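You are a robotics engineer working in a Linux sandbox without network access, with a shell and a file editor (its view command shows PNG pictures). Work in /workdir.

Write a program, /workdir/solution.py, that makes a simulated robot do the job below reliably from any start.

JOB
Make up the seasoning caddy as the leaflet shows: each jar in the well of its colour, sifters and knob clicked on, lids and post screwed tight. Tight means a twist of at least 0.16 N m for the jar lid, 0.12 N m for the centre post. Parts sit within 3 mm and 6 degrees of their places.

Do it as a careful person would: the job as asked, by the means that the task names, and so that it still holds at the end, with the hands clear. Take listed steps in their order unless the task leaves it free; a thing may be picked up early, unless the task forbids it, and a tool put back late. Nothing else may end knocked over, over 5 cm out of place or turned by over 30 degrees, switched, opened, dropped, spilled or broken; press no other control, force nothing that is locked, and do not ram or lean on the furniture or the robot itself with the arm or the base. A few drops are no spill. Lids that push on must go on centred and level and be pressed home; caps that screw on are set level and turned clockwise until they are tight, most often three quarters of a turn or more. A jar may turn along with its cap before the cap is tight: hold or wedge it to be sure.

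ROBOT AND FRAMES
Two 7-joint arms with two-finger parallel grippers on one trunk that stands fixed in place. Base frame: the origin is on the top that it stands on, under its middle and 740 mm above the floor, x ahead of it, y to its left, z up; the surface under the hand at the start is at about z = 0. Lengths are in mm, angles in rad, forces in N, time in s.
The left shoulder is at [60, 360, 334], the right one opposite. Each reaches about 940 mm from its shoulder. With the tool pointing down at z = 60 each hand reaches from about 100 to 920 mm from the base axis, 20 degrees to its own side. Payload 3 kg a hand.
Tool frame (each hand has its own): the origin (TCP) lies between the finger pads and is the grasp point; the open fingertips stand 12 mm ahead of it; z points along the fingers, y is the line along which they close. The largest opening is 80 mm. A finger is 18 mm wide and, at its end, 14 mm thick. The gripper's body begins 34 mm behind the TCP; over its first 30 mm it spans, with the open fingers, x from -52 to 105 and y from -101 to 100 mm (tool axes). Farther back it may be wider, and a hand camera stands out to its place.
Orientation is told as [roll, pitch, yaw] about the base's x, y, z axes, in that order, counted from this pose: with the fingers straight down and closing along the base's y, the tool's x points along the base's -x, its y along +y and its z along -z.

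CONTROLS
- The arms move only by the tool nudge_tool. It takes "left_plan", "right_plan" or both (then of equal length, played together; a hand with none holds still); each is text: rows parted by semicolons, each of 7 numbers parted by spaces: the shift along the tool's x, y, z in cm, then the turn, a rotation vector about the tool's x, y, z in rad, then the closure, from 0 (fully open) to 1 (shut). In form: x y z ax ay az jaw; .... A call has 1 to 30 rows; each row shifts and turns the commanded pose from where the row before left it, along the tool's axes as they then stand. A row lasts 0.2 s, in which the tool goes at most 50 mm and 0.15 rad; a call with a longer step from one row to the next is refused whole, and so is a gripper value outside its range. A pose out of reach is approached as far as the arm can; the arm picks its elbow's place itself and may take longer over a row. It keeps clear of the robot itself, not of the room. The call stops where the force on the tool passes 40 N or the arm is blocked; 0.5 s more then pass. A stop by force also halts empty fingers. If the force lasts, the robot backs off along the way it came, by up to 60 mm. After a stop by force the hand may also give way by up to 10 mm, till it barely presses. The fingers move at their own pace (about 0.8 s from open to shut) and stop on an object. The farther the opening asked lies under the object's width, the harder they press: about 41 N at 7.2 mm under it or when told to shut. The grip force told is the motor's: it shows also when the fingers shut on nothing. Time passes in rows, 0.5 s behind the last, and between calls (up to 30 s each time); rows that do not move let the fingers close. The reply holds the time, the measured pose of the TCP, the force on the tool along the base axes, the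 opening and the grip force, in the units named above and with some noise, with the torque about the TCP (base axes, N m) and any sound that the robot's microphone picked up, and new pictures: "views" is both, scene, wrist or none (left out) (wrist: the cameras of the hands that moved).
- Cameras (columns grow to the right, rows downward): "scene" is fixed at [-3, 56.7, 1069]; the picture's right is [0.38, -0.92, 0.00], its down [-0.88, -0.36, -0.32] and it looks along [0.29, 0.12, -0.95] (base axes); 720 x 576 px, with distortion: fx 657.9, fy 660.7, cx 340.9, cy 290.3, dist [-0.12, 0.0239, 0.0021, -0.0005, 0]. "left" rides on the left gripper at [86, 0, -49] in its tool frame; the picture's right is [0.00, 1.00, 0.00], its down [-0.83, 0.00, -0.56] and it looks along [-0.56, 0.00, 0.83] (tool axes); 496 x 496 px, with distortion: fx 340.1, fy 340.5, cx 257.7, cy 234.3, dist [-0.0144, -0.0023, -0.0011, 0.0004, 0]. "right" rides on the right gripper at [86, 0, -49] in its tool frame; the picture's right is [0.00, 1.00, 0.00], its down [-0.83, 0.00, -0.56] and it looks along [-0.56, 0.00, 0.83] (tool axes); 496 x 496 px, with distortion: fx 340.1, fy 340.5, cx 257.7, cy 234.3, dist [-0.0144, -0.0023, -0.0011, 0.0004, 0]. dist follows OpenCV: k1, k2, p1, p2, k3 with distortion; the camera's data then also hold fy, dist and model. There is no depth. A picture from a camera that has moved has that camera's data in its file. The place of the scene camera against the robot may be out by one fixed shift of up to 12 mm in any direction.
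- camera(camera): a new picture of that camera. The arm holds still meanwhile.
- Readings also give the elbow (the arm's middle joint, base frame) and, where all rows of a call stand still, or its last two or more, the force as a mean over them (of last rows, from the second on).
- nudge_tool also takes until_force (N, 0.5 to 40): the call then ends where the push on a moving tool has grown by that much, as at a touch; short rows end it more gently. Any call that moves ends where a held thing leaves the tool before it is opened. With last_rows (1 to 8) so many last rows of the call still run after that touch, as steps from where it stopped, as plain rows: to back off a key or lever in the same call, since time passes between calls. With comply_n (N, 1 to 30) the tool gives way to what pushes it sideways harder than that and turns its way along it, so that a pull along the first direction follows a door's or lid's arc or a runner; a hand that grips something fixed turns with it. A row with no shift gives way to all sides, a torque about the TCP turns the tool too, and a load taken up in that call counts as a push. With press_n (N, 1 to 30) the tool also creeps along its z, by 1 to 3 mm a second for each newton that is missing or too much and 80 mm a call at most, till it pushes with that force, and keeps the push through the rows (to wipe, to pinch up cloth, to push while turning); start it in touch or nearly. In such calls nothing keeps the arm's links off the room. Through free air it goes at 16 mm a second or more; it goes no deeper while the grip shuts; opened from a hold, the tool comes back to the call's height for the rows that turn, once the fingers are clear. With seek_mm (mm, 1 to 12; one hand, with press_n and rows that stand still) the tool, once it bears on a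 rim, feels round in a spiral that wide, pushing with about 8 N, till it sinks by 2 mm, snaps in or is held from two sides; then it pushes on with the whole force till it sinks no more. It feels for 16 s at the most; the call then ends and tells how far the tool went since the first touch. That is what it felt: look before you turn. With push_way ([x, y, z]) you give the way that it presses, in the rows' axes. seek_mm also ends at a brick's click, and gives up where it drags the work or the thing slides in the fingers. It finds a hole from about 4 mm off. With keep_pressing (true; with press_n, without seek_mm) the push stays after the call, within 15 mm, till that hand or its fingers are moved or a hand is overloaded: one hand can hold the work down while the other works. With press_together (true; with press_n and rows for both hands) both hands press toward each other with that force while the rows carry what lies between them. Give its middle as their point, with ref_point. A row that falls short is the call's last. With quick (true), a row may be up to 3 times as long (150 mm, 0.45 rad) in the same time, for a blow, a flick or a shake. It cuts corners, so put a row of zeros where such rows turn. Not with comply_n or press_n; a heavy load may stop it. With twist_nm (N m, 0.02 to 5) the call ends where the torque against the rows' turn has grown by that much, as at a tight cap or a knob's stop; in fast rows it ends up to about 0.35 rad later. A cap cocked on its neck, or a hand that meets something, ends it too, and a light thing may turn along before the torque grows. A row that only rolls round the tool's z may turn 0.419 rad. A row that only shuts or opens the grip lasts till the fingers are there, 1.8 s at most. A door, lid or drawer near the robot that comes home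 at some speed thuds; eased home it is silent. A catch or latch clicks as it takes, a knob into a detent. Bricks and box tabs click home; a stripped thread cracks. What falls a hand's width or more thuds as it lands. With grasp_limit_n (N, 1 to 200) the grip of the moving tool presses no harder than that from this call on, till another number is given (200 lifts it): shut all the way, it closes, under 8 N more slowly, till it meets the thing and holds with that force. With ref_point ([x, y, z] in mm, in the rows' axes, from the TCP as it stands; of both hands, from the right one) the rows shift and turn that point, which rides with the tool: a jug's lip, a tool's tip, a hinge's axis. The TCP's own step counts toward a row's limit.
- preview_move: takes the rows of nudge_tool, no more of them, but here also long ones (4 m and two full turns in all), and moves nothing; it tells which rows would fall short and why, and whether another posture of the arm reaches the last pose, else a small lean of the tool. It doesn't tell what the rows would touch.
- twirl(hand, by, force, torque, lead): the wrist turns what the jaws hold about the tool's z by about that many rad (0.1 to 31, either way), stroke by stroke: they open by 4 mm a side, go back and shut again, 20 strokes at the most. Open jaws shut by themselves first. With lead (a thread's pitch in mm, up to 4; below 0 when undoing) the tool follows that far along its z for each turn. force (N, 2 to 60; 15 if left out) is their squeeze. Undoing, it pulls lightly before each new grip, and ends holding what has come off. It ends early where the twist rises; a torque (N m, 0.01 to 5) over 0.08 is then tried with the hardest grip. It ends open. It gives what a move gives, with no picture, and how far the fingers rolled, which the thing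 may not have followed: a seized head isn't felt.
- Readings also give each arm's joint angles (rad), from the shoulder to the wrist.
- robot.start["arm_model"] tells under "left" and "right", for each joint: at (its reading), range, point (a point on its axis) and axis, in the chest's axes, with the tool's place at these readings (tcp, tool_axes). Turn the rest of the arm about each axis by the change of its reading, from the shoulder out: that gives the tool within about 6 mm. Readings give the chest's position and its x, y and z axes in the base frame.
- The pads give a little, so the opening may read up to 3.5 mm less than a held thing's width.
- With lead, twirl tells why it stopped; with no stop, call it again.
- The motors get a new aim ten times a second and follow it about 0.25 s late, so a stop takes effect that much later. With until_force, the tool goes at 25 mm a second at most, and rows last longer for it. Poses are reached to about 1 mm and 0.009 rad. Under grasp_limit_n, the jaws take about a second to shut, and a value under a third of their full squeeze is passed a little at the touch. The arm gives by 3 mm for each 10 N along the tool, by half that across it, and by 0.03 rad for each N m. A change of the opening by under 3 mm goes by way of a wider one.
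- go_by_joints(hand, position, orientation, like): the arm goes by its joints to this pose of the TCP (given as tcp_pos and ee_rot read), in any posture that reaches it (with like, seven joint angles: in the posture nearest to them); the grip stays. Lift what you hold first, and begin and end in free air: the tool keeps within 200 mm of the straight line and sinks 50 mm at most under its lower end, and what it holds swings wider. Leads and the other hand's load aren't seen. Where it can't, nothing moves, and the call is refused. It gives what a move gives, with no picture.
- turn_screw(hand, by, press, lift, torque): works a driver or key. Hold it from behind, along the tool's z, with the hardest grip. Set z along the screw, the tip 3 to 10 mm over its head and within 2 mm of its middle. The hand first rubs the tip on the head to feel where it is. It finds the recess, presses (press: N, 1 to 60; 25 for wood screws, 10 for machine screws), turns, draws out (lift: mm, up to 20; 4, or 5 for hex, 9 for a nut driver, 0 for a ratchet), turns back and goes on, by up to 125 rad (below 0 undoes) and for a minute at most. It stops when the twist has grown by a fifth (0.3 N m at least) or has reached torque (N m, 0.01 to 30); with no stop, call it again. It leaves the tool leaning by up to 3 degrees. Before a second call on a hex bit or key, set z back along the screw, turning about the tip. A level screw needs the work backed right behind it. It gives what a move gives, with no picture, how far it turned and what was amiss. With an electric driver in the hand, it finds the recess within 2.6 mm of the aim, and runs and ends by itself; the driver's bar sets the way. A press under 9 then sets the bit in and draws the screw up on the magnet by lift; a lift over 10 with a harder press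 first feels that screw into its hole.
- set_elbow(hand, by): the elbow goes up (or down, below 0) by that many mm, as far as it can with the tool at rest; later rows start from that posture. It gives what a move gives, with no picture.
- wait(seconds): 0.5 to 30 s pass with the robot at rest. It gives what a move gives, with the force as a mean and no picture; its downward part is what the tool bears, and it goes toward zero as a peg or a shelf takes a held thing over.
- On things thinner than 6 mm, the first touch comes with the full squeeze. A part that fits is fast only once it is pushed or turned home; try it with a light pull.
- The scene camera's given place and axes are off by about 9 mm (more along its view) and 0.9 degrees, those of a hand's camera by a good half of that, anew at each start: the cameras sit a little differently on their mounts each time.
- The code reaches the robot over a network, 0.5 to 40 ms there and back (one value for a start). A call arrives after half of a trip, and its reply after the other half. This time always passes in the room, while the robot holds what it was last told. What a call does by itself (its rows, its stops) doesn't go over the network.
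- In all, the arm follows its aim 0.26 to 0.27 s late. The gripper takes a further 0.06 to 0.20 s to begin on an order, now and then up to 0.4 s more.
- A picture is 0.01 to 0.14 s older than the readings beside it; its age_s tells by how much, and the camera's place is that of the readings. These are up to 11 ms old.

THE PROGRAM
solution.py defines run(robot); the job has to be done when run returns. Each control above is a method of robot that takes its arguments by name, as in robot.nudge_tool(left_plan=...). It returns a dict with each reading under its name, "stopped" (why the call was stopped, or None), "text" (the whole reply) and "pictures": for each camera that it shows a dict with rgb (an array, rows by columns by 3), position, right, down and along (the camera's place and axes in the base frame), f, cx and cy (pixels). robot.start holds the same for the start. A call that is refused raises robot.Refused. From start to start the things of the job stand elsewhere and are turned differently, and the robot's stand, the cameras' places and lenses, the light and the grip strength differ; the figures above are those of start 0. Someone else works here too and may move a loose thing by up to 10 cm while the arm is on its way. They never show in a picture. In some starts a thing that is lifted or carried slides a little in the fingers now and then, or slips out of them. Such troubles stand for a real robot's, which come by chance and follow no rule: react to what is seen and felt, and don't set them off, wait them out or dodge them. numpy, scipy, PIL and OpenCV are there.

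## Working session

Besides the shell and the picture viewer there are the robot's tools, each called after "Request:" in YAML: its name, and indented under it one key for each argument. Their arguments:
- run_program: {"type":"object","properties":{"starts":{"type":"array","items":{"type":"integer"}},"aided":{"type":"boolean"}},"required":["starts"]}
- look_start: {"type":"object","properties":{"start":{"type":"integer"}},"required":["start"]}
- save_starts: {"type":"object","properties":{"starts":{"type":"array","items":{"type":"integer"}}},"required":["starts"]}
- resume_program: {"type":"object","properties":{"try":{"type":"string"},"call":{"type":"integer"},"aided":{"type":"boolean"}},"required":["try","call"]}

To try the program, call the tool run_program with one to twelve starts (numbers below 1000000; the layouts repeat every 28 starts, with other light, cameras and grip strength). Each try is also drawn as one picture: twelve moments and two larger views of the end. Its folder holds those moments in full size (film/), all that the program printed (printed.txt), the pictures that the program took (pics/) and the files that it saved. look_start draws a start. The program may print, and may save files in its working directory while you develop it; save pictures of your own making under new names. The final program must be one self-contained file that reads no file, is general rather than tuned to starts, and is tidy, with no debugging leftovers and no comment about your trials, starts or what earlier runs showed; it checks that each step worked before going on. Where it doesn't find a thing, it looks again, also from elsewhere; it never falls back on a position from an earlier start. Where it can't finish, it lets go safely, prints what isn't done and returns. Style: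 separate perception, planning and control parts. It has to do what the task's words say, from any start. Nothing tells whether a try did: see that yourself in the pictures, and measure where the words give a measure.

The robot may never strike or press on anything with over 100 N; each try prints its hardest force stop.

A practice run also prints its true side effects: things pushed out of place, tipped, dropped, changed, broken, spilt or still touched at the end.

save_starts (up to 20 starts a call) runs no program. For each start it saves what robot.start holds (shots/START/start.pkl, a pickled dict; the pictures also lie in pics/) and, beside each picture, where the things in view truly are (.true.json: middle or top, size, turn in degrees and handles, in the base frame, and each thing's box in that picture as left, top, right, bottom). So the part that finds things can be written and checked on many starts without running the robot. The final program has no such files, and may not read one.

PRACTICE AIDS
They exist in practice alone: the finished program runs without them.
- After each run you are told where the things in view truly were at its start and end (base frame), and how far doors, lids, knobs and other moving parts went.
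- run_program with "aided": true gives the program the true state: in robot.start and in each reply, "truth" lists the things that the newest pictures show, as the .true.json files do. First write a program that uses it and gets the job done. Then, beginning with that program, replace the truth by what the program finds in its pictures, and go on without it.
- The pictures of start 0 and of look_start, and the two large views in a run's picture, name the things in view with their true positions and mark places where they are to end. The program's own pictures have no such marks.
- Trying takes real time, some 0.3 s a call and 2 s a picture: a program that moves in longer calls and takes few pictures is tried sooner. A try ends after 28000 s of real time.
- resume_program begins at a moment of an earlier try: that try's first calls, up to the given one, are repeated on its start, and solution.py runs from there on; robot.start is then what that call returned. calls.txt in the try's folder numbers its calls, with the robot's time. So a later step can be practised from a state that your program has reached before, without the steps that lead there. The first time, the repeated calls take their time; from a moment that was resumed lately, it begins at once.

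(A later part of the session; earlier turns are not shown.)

View /workdir/dev/sheet0.jpg

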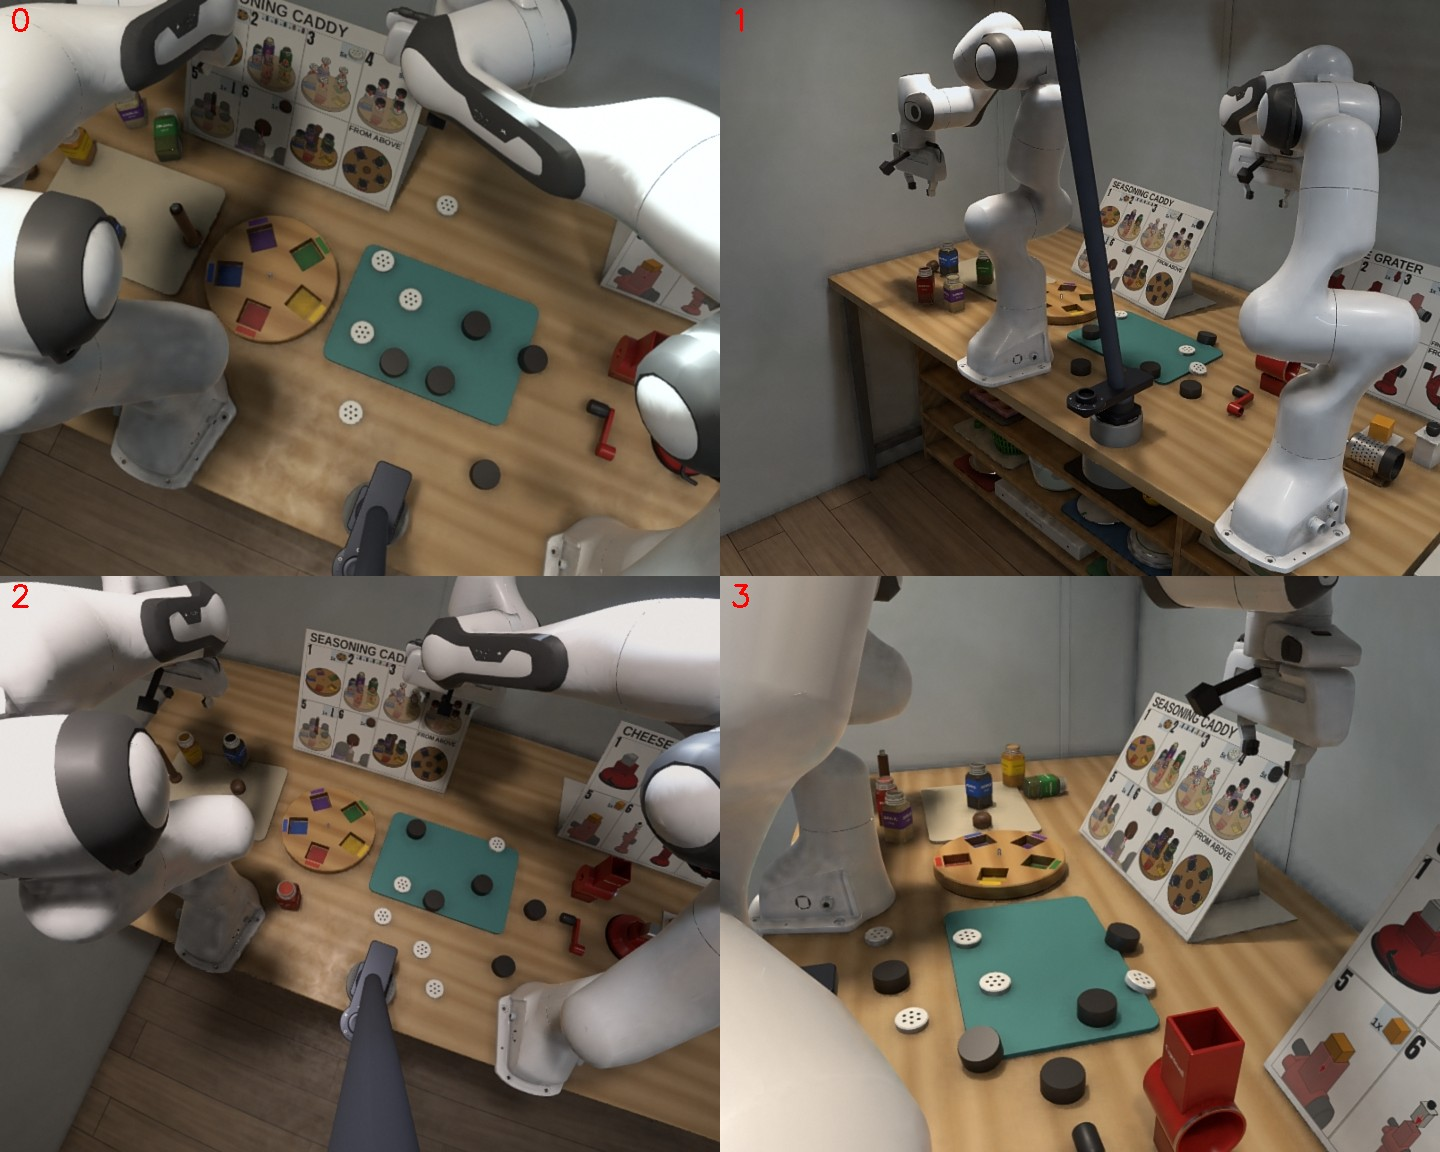

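View /workdir/dev/sheet1.jpg

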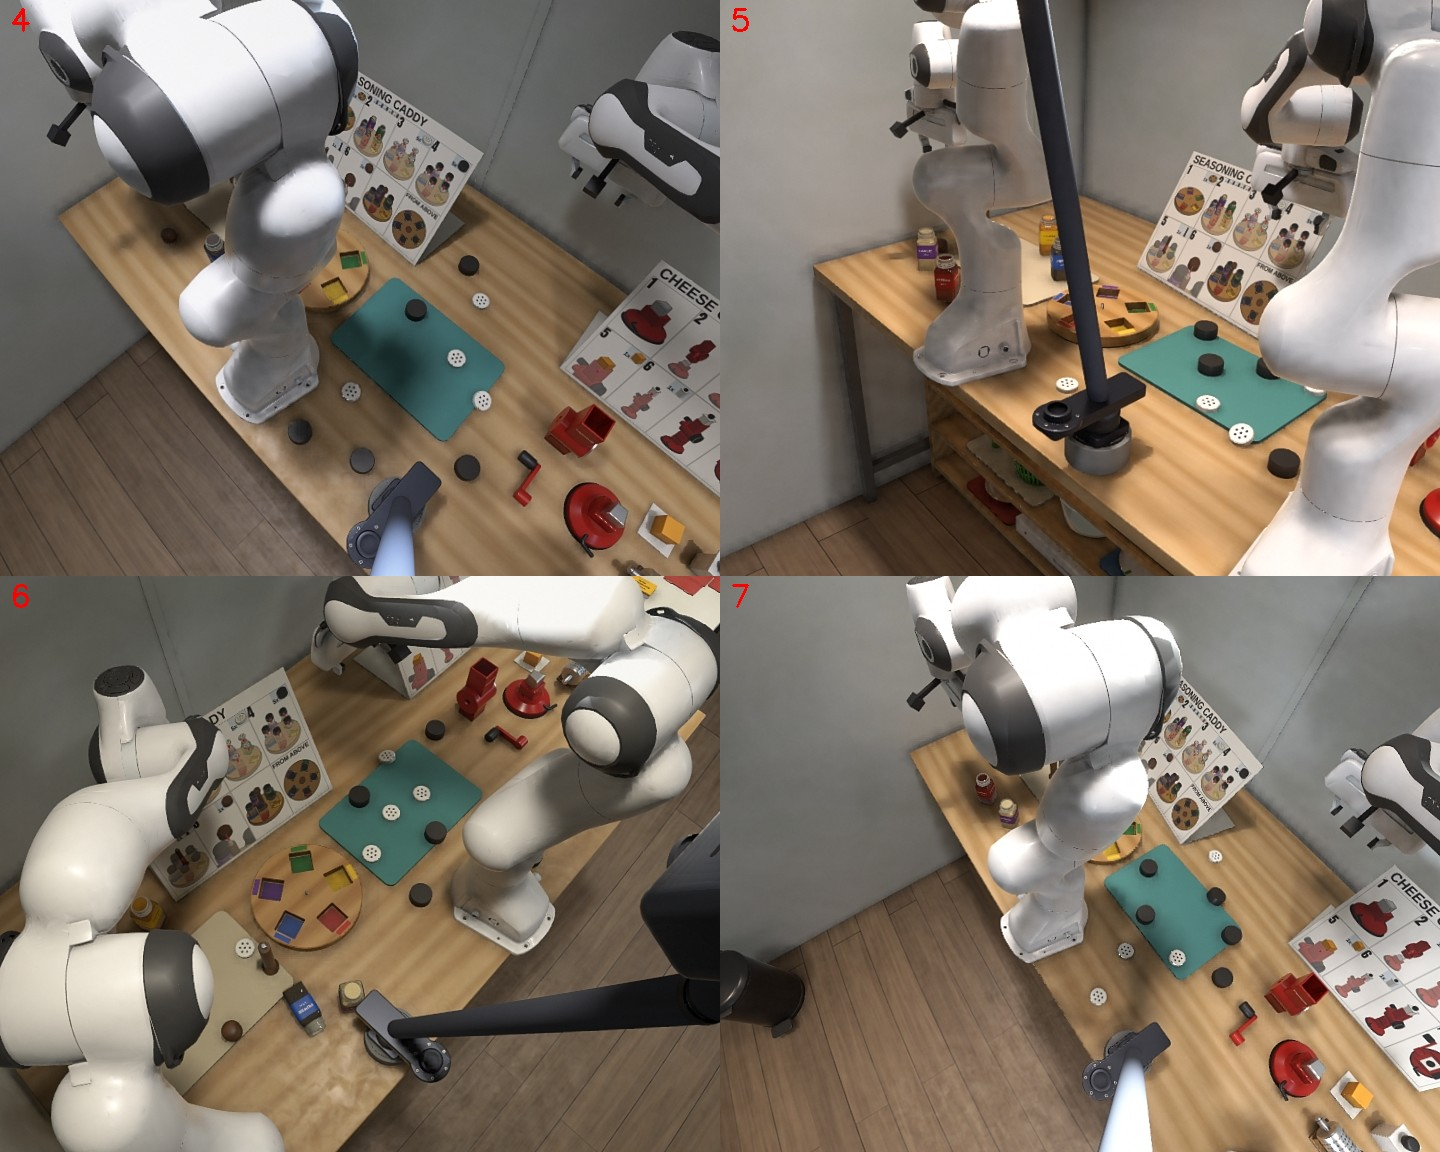

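View /workdir/dev/sheet2.jpg

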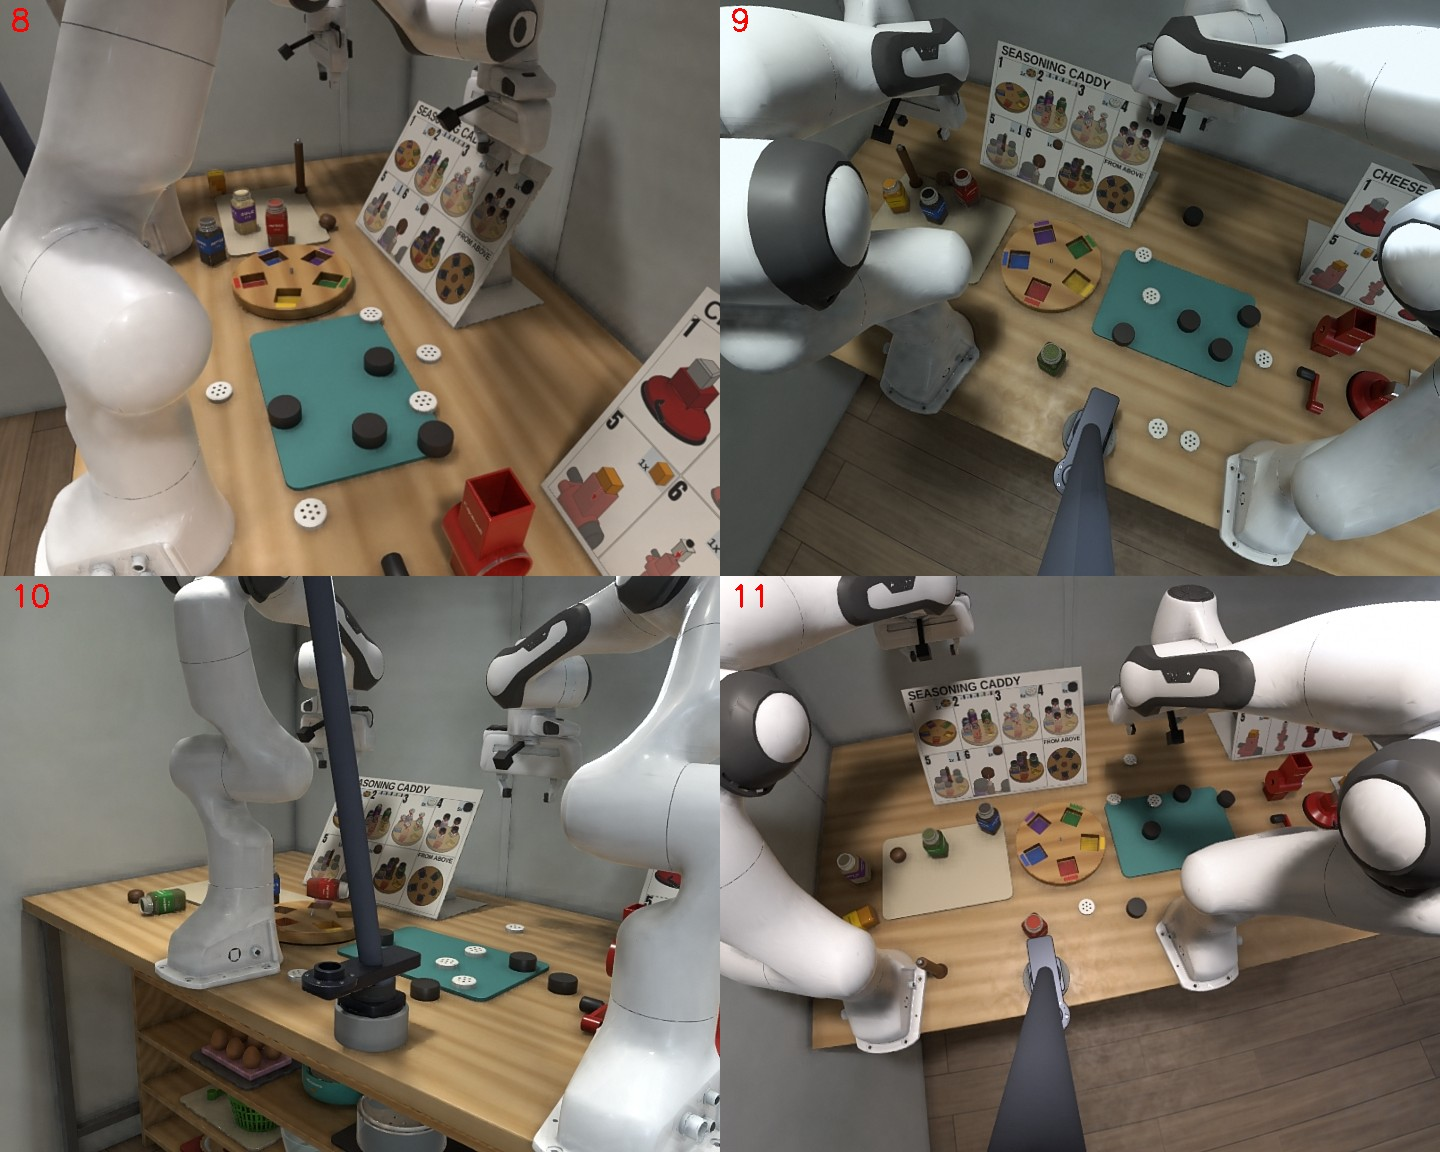

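View /workdir/dev/sheet3.jpg

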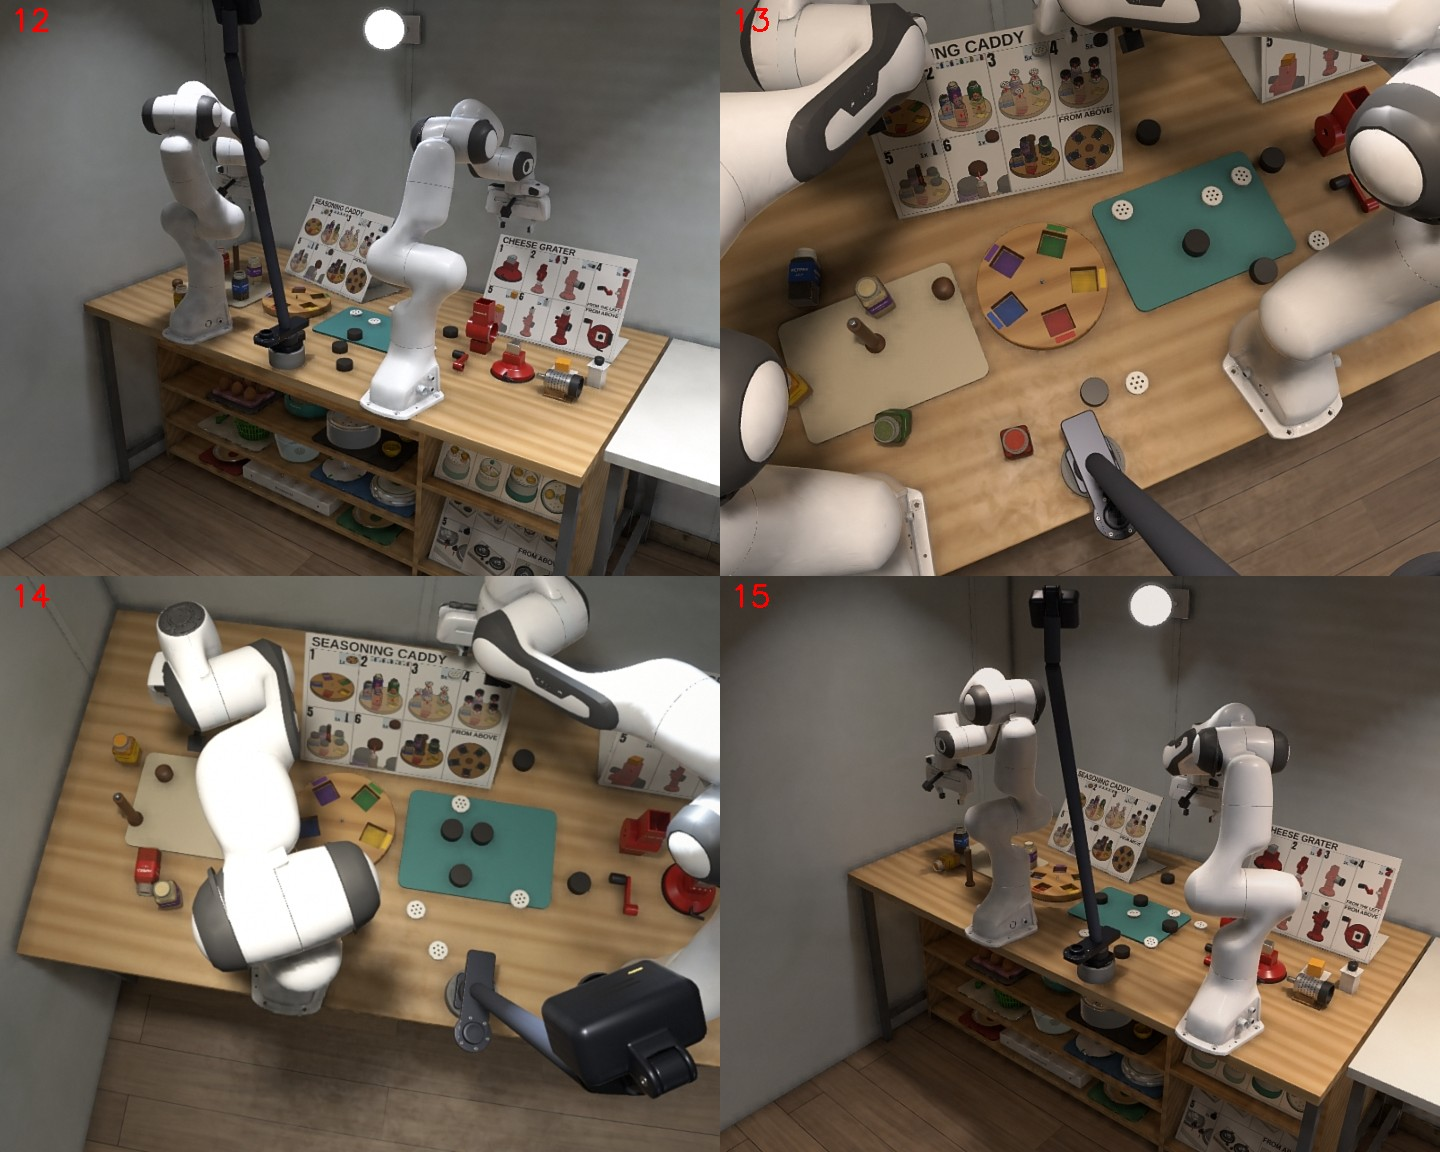

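```bash
cd /workdir; cat > solution.py <<'E'
import numpy as np, json, os, sys, time
from scipy.spatial.transform import Rotation as Rot
R0=np.diag([-1.,1,-1])
def rot_of(e): return Rot.from_euler('xyz',e).as_matrix()@R0
def run(robot):
    print(os.getcwd(), __file__, os.listdir('.'), sys.version)
    try: print(os.listdir('/workdir'))
    except Exception as e: print(e)
    print([a for a in dir(robot) if not a.startswith('_')])
    st=robot.start
    print(json.dumps(st.get('truth')))
    def move(h,p,e,jaw=0,views='none'):
        nonlocal st
        p0=np.array(st[h+'_tcp_pos']);Ra=rot_of(st[h+'_ee_rot']);Rb=rot_of(e);p=np.array(p,float)
        rv=Rot.from_matrix(Ra.T@Rb).as_rotvec()
        n=int(max(np.linalg.norm(p-p0)/45,np.linalg.norm(rv)/0.14))+1
        rows=[];R=Ra
        for i in range(n):
            d=R.T@(p-p0)/n/10
            rows.append(' '.join(f'{v:.4f}' for v in [*d,*(rv/n),jaw]))
            R=R@Rot.from_rotvec(rv/n).as_matrix()
        t=time.time()
        st=robot.nudge_tool(**{h+'_plan':';'.join(rows)},views=views)
        print('MOVE',h,p,e,time.time()-t);print(st['text'])
        if views!='none': print(json.dumps(st.get('truth')))
        return st
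    move('left',[420,380,300],[0,0,0],views='wrist')
    move('left',[430,380,200],[0,-0.3,0],views='wrist')
    move('left',[430,260,200],[0,-0.3,0],views='wrist')
    move('left',[300,300,220],[0,0.3,0],views='wrist')
    move('left',[290,300,130],[0,0,0],views='wrist')
    move('left',[330,300,220],[0,0.59,0],views='wrist')
    move('left',[350,550,260],[0,0,0.8],views='wrist')
    move('left',[300,620,300],[0,0.3,0.8],views='wrist')
    move('left',[150,660,300],[0,0.3,1.5],views='both')
    move('right',[300,30,250],[0,0.3,0],views='wrist')
    move('right',[262,124,100],[0,0,0],views='wrist')
    move('right',[233,57,100],[0,0,0],views='wrist')
    t=time.time();r=robot.camera(camera='right');print(time.time()-t,r.keys())
    print(robot.preview_move(right_plan='0 0 -5 0 0 0 0; 0 0 0 0 0 3 0;0 0 0 0 0 3 0'))
E
```

```text
(no output)
```

Request:
run_program:
  starts: [0]
  aided: true

```text
start 0: the program ran to its end; ended at 19 s after 14 calls; force stops 0; side effects: none; picture: runs/004_start0/film.png
truly, at the start (base frame, mm): caddy base middle [292.0, 302.0, 20.0], turned -90.0 degrees; turmeric jar middle [384.0, 731.0, 56.0], turned 99.0 degrees; oregano jar middle [477.0, 597.0, 22.0], turned 120.0 degrees; garlic jar middle [495.0, 680.0, 48.0], turned -54.0 degrees; pepper jar middle [252.0, 595.0, 56.0], turned -81.0 degrees; sifter middle [133.0, 93.0, 5.0], turned 141.0 degrees; jar lid middle [233.0, 57.0, 19.0], turned -90.0 degrees; sifter middle [262.0, 124.0, 13.0], turned 46.0 degrees; jar lid middle [233.0, -23.0, 19.0], turned -90.0 degrees; sifter middle [539.0, 69.0, 5.0], turned 92.0 degrees; jar lid middle [343.0, -48.0, 19.0], turned 116.0 degrees; sifter middle [393.0, 137.0, 13.0], turned 27.0 degrees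; jar lid middle [121.0, -141.0, 11.0], turned 50.0 degrees; sifter middle [346.0, 69.0, 13.0], turned -94.0 degrees; jar lid middle [324.0, -155.0, 16.0], turned -54.0 degrees; centre post middle [309.0, 463.0, 77.0], turned 159.0 degrees
truly, at the end (base frame, mm): caddy base middle [292.0, 302.0, 20.0], turned -90.0 degrees; paprika jar middle [142.0, 751.0, 28.0], turned -91.0 degrees; turmeric jar middle [384.0, 731.0, 56.0], turned 99.0 degrees; oregano jar middle [477.0, 597.0, 22.0], turned 120.0 degrees; pepper jar middle [252.0, 595.0, 56.0], turned -81.0 degrees; sifter middle [133.0, 93.0, 5.0], turned 141.0 degrees; jar lid middle [233.0, 57.0, 19.0], turned -90.0 degrees; sifter middle [262.0, 124.0, 13.0], turned 46.0 degrees; jar lid middle [233.0, -23.0, 19.0], turned -90.0 degrees; sifter middle [539.0, 69.0, 5.0], turned 92.0 degrees; jar lid middle [343.0, -48.0, 19.0], turned 116.0 degrees; sifter middle [393.0, 137.0, 13.0], turned 27.0 degrees; jar lid middle [121.0, -141.0, 11.0], turned 50.0 degrees; sifter middle [346.0, 69.0, 13.0], turned -94.0 degrees; jar lid middle [324.0, -155.0, 16.0], turned -54.0 degrees; centre post middle [309.0, 463.0, 77.0], turned 159.0 degrees
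ht hand would fall short: row 2, 3 (row 2: the arm would meet the robot's body; short by 0.0 mm and 1.344 rad; another posture of the arm reaches the last pose)", 'right hand would fall short': "row 2, 3 (row 2: the arm would meet the robot's body; short by 0.0 mm and 1.344 rad; another posture of the arm reaches the last pose)", 'truth': [{'name': 'caddy base', 'centre': [292.0, 302.0, 20.0], 'size': [225.0, 226.0, 40.0], 'yaw': -90.0, 'tilt': 0, 'foot_top_z': [0.0, 40.0]}, {'name': 'paprika jar', 'centre': [142.0, 751.0, 28.0], 'size': [44.0, 44.0, 96.0], 'yaw': -91.0, 'tilt': 90, 'foot_top_z': [-3.0, 59.0]}, {'name': 'turmeric jar', 'centre': [384.0, 731.0, 56.0], 'size': [44.0, 44.0, 96.0], 'yaw': 99.0, 'tilt': 0, 'foot_top_z': [8.0, 104.0]}, {'name': 'oregano jar', 'centre': [477.0, 597.0, 22.0], 'size': [44.0, 44.0, 96.0], 'yaw': 120.0, 'tilt': 90, 'foot_top_z': [0.0, 44.0]}, {'name': 'pepper jar', 'centre': [252.0, 595.0, 56.0], 'size': [44.0, 44.0, 96.0], 'yaw': -81.0, 'tilt': 0, 'foot_top_z': [8.0, 104.0]}, {'name': 'sifter', 'centre': [133.0, 93.0, 5.0], 'size': [39.0, 39.0, 9.0], 'yaw': 141.0, 'tilt': 0, 'foot_top_z': [0.0, 9.0]}, {'name': 'jar lid', 'centre': [233.0, 57.0, 19.0], 'size': [47.0, 47.0, 21.0], 'yaw': -90.0, 'tilt': 0, 'foot_top_z': [8.0, 29.0]}, {'name': 'sifter', 'centre': [262.0, 124.0, 13.0], 'size': [39.0, 39.0, 9.0], 'yaw': 46.0, 'tilt': 0, 'foot_top_z': [8.0, 17.0]}, {'name': 'jar lid', 'centre': [233.0, -23.0, 19.0], 'size': [47.0, 47.0, 21.0], 'yaw': -90.0, 'tilt': 0, 'foot_top_z': [8.0, 29.0]}, {'name': 'sifter', 'centre': [539.0, 69.0, 5.0], 'size': [39.0, 39.0, 9.0], 'yaw': 92.0, 'tilt': 0, 'foot_top_z': [0.0, 9.0]}, {'name': 'jar lid', 'centre': [343.0, -48.0, 19.0], 'size': [47.0, 47.0, 21.0], 'yaw': 116.0, 'tilt': 0, 'foot_top_z':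 [8.0, 29.0]}, {'name': 'sifter', 'centre': [393.0, 137.0, 13.0], 'size': [39.0, 39.0, 9.0], 'yaw': 27.0, 'tilt': 0, 'foot_top_z': [8.0, 17.0]}, {'name': 'jar lid', 'centre': [121.0, -141.0, 11.0], 'size': [47.0, 47.0, 21.0], 'yaw': 50.0, 'tilt': 0, 'foot_top_z': [0.0, 21.0]}, {'name': 'sifter', 'centre': [346.0, 69.0, 13.0], 'size': [39.0, 39.0, 9.0], 'yaw': -94.0, 'tilt': 0, 'foot_top_z': [8.0, 17.0]}, {'name': 'jar lid', 'centre': [324.0, -155.0, 16.0], 'size': [47.0, 47.0, 21.0], 'yaw': -54.0, 'tilt': 14, 'foot_top_z': [-2.0, 34.0]}, {'name': 'centre post', 'centre': [309.0, 463.0, 77.0], 'size': [34.0, 34.0, 137.0], 'yaw': 159.0, 'tilt': 0, 'foot_top_z': [8.0, 145.0]}], 'pictures': {}}
```

```bash
cd /workdir; ls -R runs/004_start0 | head -70; cut -c1-400 runs/004_start0/printed.txt | head -50; cat runs/004_start0/calls.txt | cut -c1-150; tail -n1 runs/004_start0/printed.txt | cut -c1-600; grep -n dict_keys runs/004_start0/printed.txt
```

```text
runs/004_start0:
calls.txt
film
film.png
pics
printed.txt
solution.py

runs/004_start0/film:
00_0s.png
01_0s.png
02_5s.png
03_5s.png
04_5s.png
05_11s.png
06_11s.png
07_15s.png
08_15s.png
09_15s.png
10_19s.png
11_19s.png

runs/004_start0/pics:
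000_left.json
000_left.png
000_right.json
000_right.png
000_scene.json
000_scene.png
001_left.json
001_left.png
002_left.json
002_left.png
003_left.json
003_left.png
004_left.json
004_left.png
006_left.json
006_left.png
007_left.json
007_left.png
008_left.json
008_left.png
010_left.json
010_left.png
011_left.json
011_left.png
011_scene.json
011_scene.png
012_right.json
012_right.png
013_right.json
013_right.png
014_right.json
014_right.png
015_right.json
015_right.png
/workdir/runs/004_start0 solution.py ['.link', 'solution.py', 'printed.txt', 'pics'] 3.13.15 (main, Aug  5 2026, 12:25:43) [GCC 15.3.0]
['shots', 'solution.py', 'dev', 'pics', 'start0', 'runs']
['Refused', 'start']
[{"name": "caddy base", "centre": [292.0, 302.0, 20.0], "size": [225.0, 226.0, 40.0], "yaw": -90.0, "tilt": 0, "foot_top_z": [0.0, 40.0]}, {"name": "turmeric jar", "centre": [384.0, 731.0, 56.0], "size": [44.0, 44.0, 96.0], "yaw": 99.0, "tilt": 0, "foot_top_z": [8.0, 104.0]}, {"name": "oregano jar", "centre": [477.0, 597.0, 22.0], "size": [44.0, 44.0, 96.0], "yaw": 120.0, "tilt": 90, "foot_top_z":
MOVE left [420. 380. 300.] [0, 0, 0] 2.830965518951416
time: 1.2
left_tcp_pos: [421.2, 381.4, 299.7]
left_ee_rot: [0.004, -0.001, 0.002]
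left_contact_force: [-0.7, -1.2, -0.1]
left_torque: [-0.02, -0.02, 0.0]
left_opening: 79.8
left_gripper_force: 0.2
left_joint angles: [-0.195, -0.55, 0.136, 2.693, 0.08, 0.993, -0.122]
left_elbow: [-28.1, 331.6, 644.1]
right_tcp_pos: [548.6, 111.1, 315.8]
right_ee_rot: [0.0, 0.0, 0.0]
right_contact_force: [-0.2, -0.5, -0.3]
right_torque: [0.0, -0.01, 0.01]
right_opening: 80.1
right_gripper_force: 0.2
right_joint angles: [0.705, 0.419, 0.077, 1.534, -0.033, 1.189, 0.787]
right_elbow: [213.7, -223.1, 587.8]
left joints allow a turn about the tool's z of: [4.538, -2.967]
chest position: [-0.1, -0.2, 334.0]
chest axes: [[1.0, 0.0, 0.0], [0.0, 1.0, 0.0], [0.0, 0.0, 1.0]]
[{"name": "caddy base", "centre": [292.0, 302.0, 20.0], "size": [225.0, 226.0, 40.0], "yaw": -90.0, "tilt": 0, "foot_top_z": [0.0, 40.0]}, {"name": "turmeric jar", "centre": [384.0, 731.0, 56.0], "size": [44.0, 44.0, 96.0], "yaw": 99.0, "tilt": 0, "foot_top_z": [8.0, 104.0]}, {"name": "oregano jar", "centre": [477.0, 597.0, 22.0], "size": [44.0, 44.0, 96.0], "yaw": 120.0, "tilt": 90, "foot_top_z":
MOVE left [430. 380. 200.] [0, -0.3, 0] 2.4848222732543945
time: 2.4
left_tcp_pos: [426.6, 377.4, 201.6]
left_ee_rot: [-0.009, -0.299, 0.0]
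left_contact_force: [0.4, -0.2, -0.3]
left_torque: [0.01, 0.03, 0.02]
left_opening: 79.8
left_gripper_force: 0.0
left_joint angles: [-0.106, -0.408, 0.098, 2.993, 0.199, 0.264, -0.197]
left_elbow: [14.8, 346.3, 658.5]
right_tcp_pos: [548.5, 111.2, 316.0]
right_ee_rot: [0.0, -0.002, 0.0]
right_contact_force: [0.2, 0.6, 0.0]
right_torque: [0.01, -0.02, 0.02]
right_opening: 80.1
right_gripper_force: 0.0
right_joint angles: [0.705, 0.419, 0.077, 1.536, -0.033, 1.189, 0.787]
right_elbow: [213.7, -223.1, 587.8]
left joints allow a turn about the tool's z of: [4.363, -2.967]
chest position: [-0.1, -0.2, 334.0]
chest axes: [[1.0, 0.0, 0.0], [0.0, 1.0, 0.0], [0.0, 0.0, 1.0]]
[{"name": "caddy base", "centre": [292.0, 302.0, 20.0], "size": [225.0, 226.0, 40.0], "yaw": -90.0, "tilt": 0, "foot_top_z": [0.0, 40.0]}, {"name": "turmeric jar", "centre": [384.0, 731.0, 56.0], "size": [44.0, 44.0, 96.0], "yaw": 99.0, "tilt": 0, "foot_top_z": [8.0, 104.0]}, {"name": "oregano jar", "centre": [477.0, 597.0, 22.0], "size": [44.0, 44.0, 96.0], "yaw": 120.0, "tilt": 90, "foot_top_z":
MOVE left [430. 260. 200.] [0, -0.3, 0] 2.208030939102173
time: 3.6
1 1.2 s nudge_tool
2 2.4 s nudge_tool
3 3.6 s nudge_tool
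4 5.1 s nudge_tool
5 7.1 s nudge_tool
6 7.9 s nudge_tool
7 11.1 s nudge_tool
8 12.2 s nudge_tool
9 14.8 s nudge_tool
10 16.6 s nudge_tool
11 18.1 s nudge_tool
12 19.1 s nudge_tool
13 19.1 s camera
14 19.1 s preview_move
{'stopped': None, 'text': "right hand would fall short: row 2, 3 (row 2: the arm would meet the robot's body; short by 0.0 mm and 1.344 rad; another posture of the arm reaches the last pose)", 'right hand would fall short': "row 2, 3 (row 2: the arm would meet the robot's body; short by 0.0 mm and 1.344 rad; another posture of the arm reaches the last pose)", 'truth': [{'name': 'caddy base', 'centre': [292.0, 302.0, 20.0], 'size': [225.0, 226.0, 40.0], 'yaw': -90.0, 'tilt': 0, 'foot_top_z': [0.0, 40.0]}, {'name': 'paprika jar', 'centre': [142.0, 751.0, 28.0], 'size': [44.0, 44.0, 96.0], 'yaw':
271:1.225541353225708 dict_keys(['stopped', 'text', 'taken', 'truth', 'pictures'])
```

View /workdir/runs/004_start0/film.png

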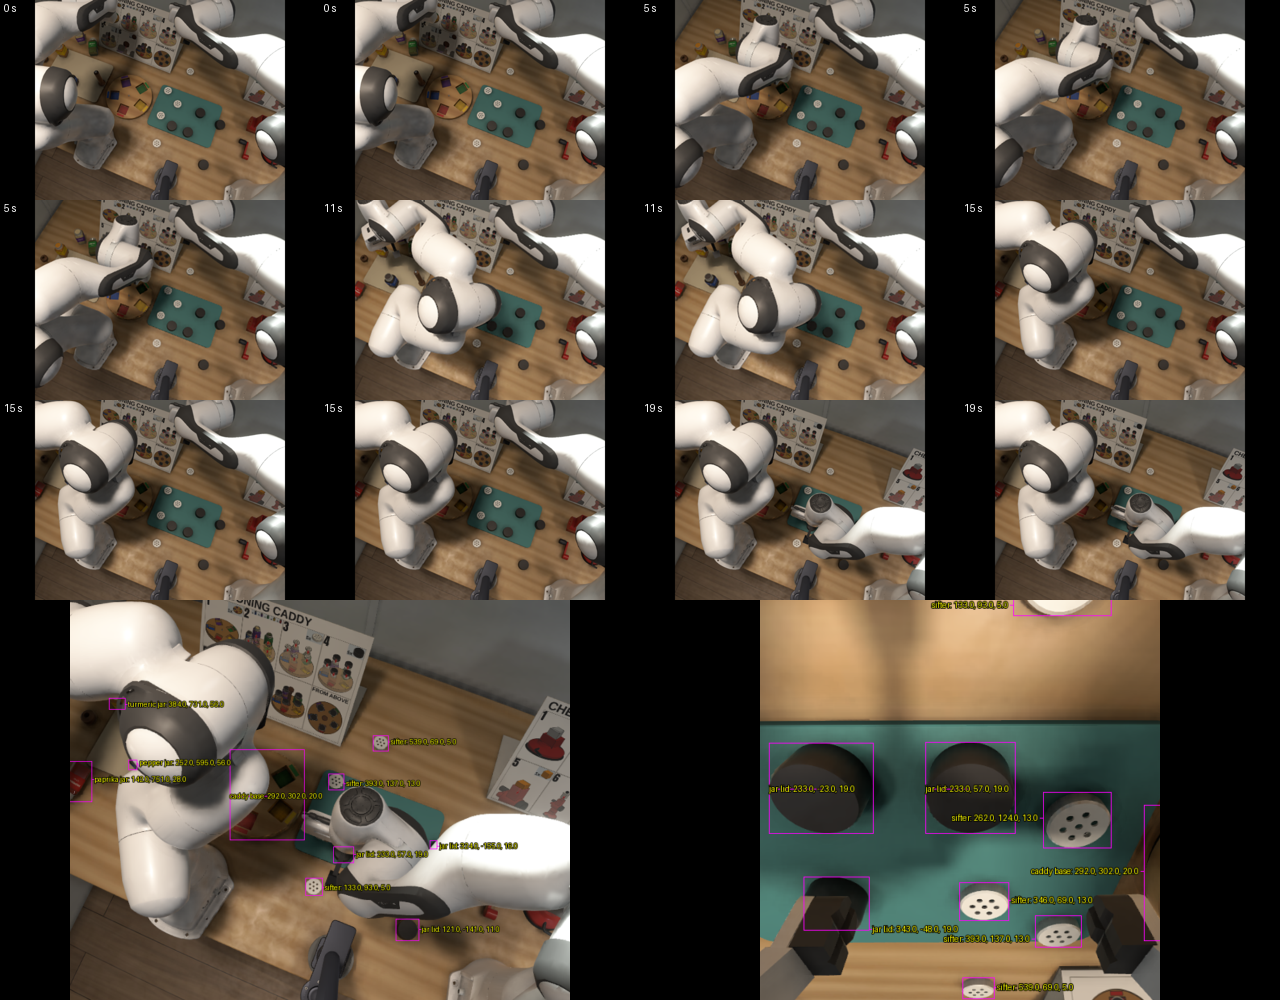

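```bash
cd /workdir; cat > dev/mont.py <<'E'
import sys,cv2,numpy as np
# usage: mont.py out cols scale files...
out=sys.argv[1];cols=int(sys.argv[2]);sc=float(sys.argv[3]);ims=[]
for f in sys.argv[4:]:
    im=cv2.imread(f)
    im=cv2.resize(im,None,fx=sc,fy=sc,interpolation=cv2.INTER_CUBIC if sc>1 else cv2.INTER_AREA)
    cv2.putText(im,f.split('/')[-1][:-4],(5,16),0,0.5,(0,255,255),1)
    ims.append(im)
H=max(i.shape[0] for i in ims);W=max(i.shape[1] for i in ims)
rows=(len(ims)+cols-1)//cols
M=np.zeros((rows*H,cols*W,3),np.uint8)
for k,i in enumerate(ims):
    M[k//cols*H:k//cols*H+i.shape[0],k%cols*W:k%cols*W+i.shape[1]]=i
cv2.imwrite(out,M,[1,92])
E
P=runs/004_start0/pics; python3 dev/mont.py dev/m.jpg 3 1 $P/00[1-8]_left.png $P/01[01]_left.png; grep -E "^MOVE|stopp|short|left_tcp|left_ee" runs/004_start0/printed.txt | cut -c1-200 | head -40
python3 - <<'E'
import cv2,numpy as np
a=cv2.imread('/workdir/runs/004_start0/pics/002_left.png');b=cv2.imread('/workdir/runs/004_start0/pics/003_left.png')
cv2.imwrite('/workdir/dev/leaf.jpg',cv2.resize(np.hstack([a[::-1,::-1],b[::-1,::-1]]),None,fx=1.6,fy=1.6,interpolation=cv2.INTER_CUBIC))
E
```

```text
MOVE left [420. 380. 300.] [0, 0, 0] 2.830965518951416
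left_tcp_pos: [421.2, 381.4, 299.7]
left_ee_rot: [0.004, -0.001, 0.002]
MOVE left [430. 380. 200.] [0, -0.3, 0] 2.4848222732543945
left_tcp_pos: [426.6, 377.4, 201.6]
left_ee_rot: [-0.009, -0.299, 0.0]
MOVE left [430. 260. 200.] [0, -0.3, 0] 2.208030939102173
left_tcp_pos: [431.9, 262.2, 197.6]
left_ee_rot: [0.011, -0.303, 0.004]
MOVE left [300. 300. 220.] [0, 0.3, 0] 2.539191961288452
left_tcp_pos: [304.8, 300.6, 219.9]
left_ee_rot: [-0.007, 0.3, -0.01]
MOVE left [290. 300. 130.] [0, 0, 0] 3.562396287918091
left_tcp_pos: [292.3, 300.9, 158.3]
left_ee_rot: [-0.002, 0.092, -0.005]
left hand out of reach, approached as far as the arm can: row 3 (row 3: joint 4 at its end (1 is at the shoulder); short by 28.0 mm and 0.087 rad)
MOVE left [330. 300. 220.] [0, 0.59, 0] 2.0901129245758057
left_tcp_pos: [294.8, 300.6, 162.3]
left_ee_rot: [0.002, 0.124, -0.005]
left hand out of reach, approached as far as the arm can: row 1 (row 1: the arm would meet the robot's body; short by 14.0 mm and 0.087 rad)
MOVE left [350. 550. 260.] [0, 0, 0.8] 3.5494532585144043
left_tcp_pos: [349.7, 548.5, 260.9]
left_ee_rot: [-0.004, 0.002, 0.805]
MOVE left [300. 620. 300.] [0, 0.3, 0.8] 2.2879090309143066
left_tcp_pos: [299.2, 619.5, 300.7]
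left_ee_rot: [0.002, 0.302, 0.8]
MOVE left [150. 660. 300.] [0, 0.3, 1.5] 4.525860548019409
left_tcp_pos: [148.5, 663.5, 299.3]
left_ee_rot: [0.002, 0.3, 1.499]
MOVE right [300.  30. 250.] [0, 0.3, 0] 2.8506832122802734
left_tcp_pos: [148.4, 663.5, 299.2]
left_ee_rot: [0.002, 0.3, 1.499]
MOVE right [262. 124. 100.] [0, 0, 0] 2.731919288635254
left_tcp_pos: [148.5, 663.5, 299.2]
left_ee_rot: [0.002, 0.3, 1.499]
MOVE right [233.  57. 100.] [0, 0, 0] 2.170473575592041
left_tcp_pos: [148.5, 663.4, 299.2]
left_ee_rot: [0.002, 0.3, 1.499]
1.225541353225708 dict_keys(['stopped', 'text', 'taken', 'truth', 'pictures'])
{'stopped': None, 'text': "right hand would fall short: row 2, 3 (row 2: the arm would meet the robot's body; short by 0.0 mm and 1.344 rad; another posture of the arm reaches the last pose)", 'right 
```

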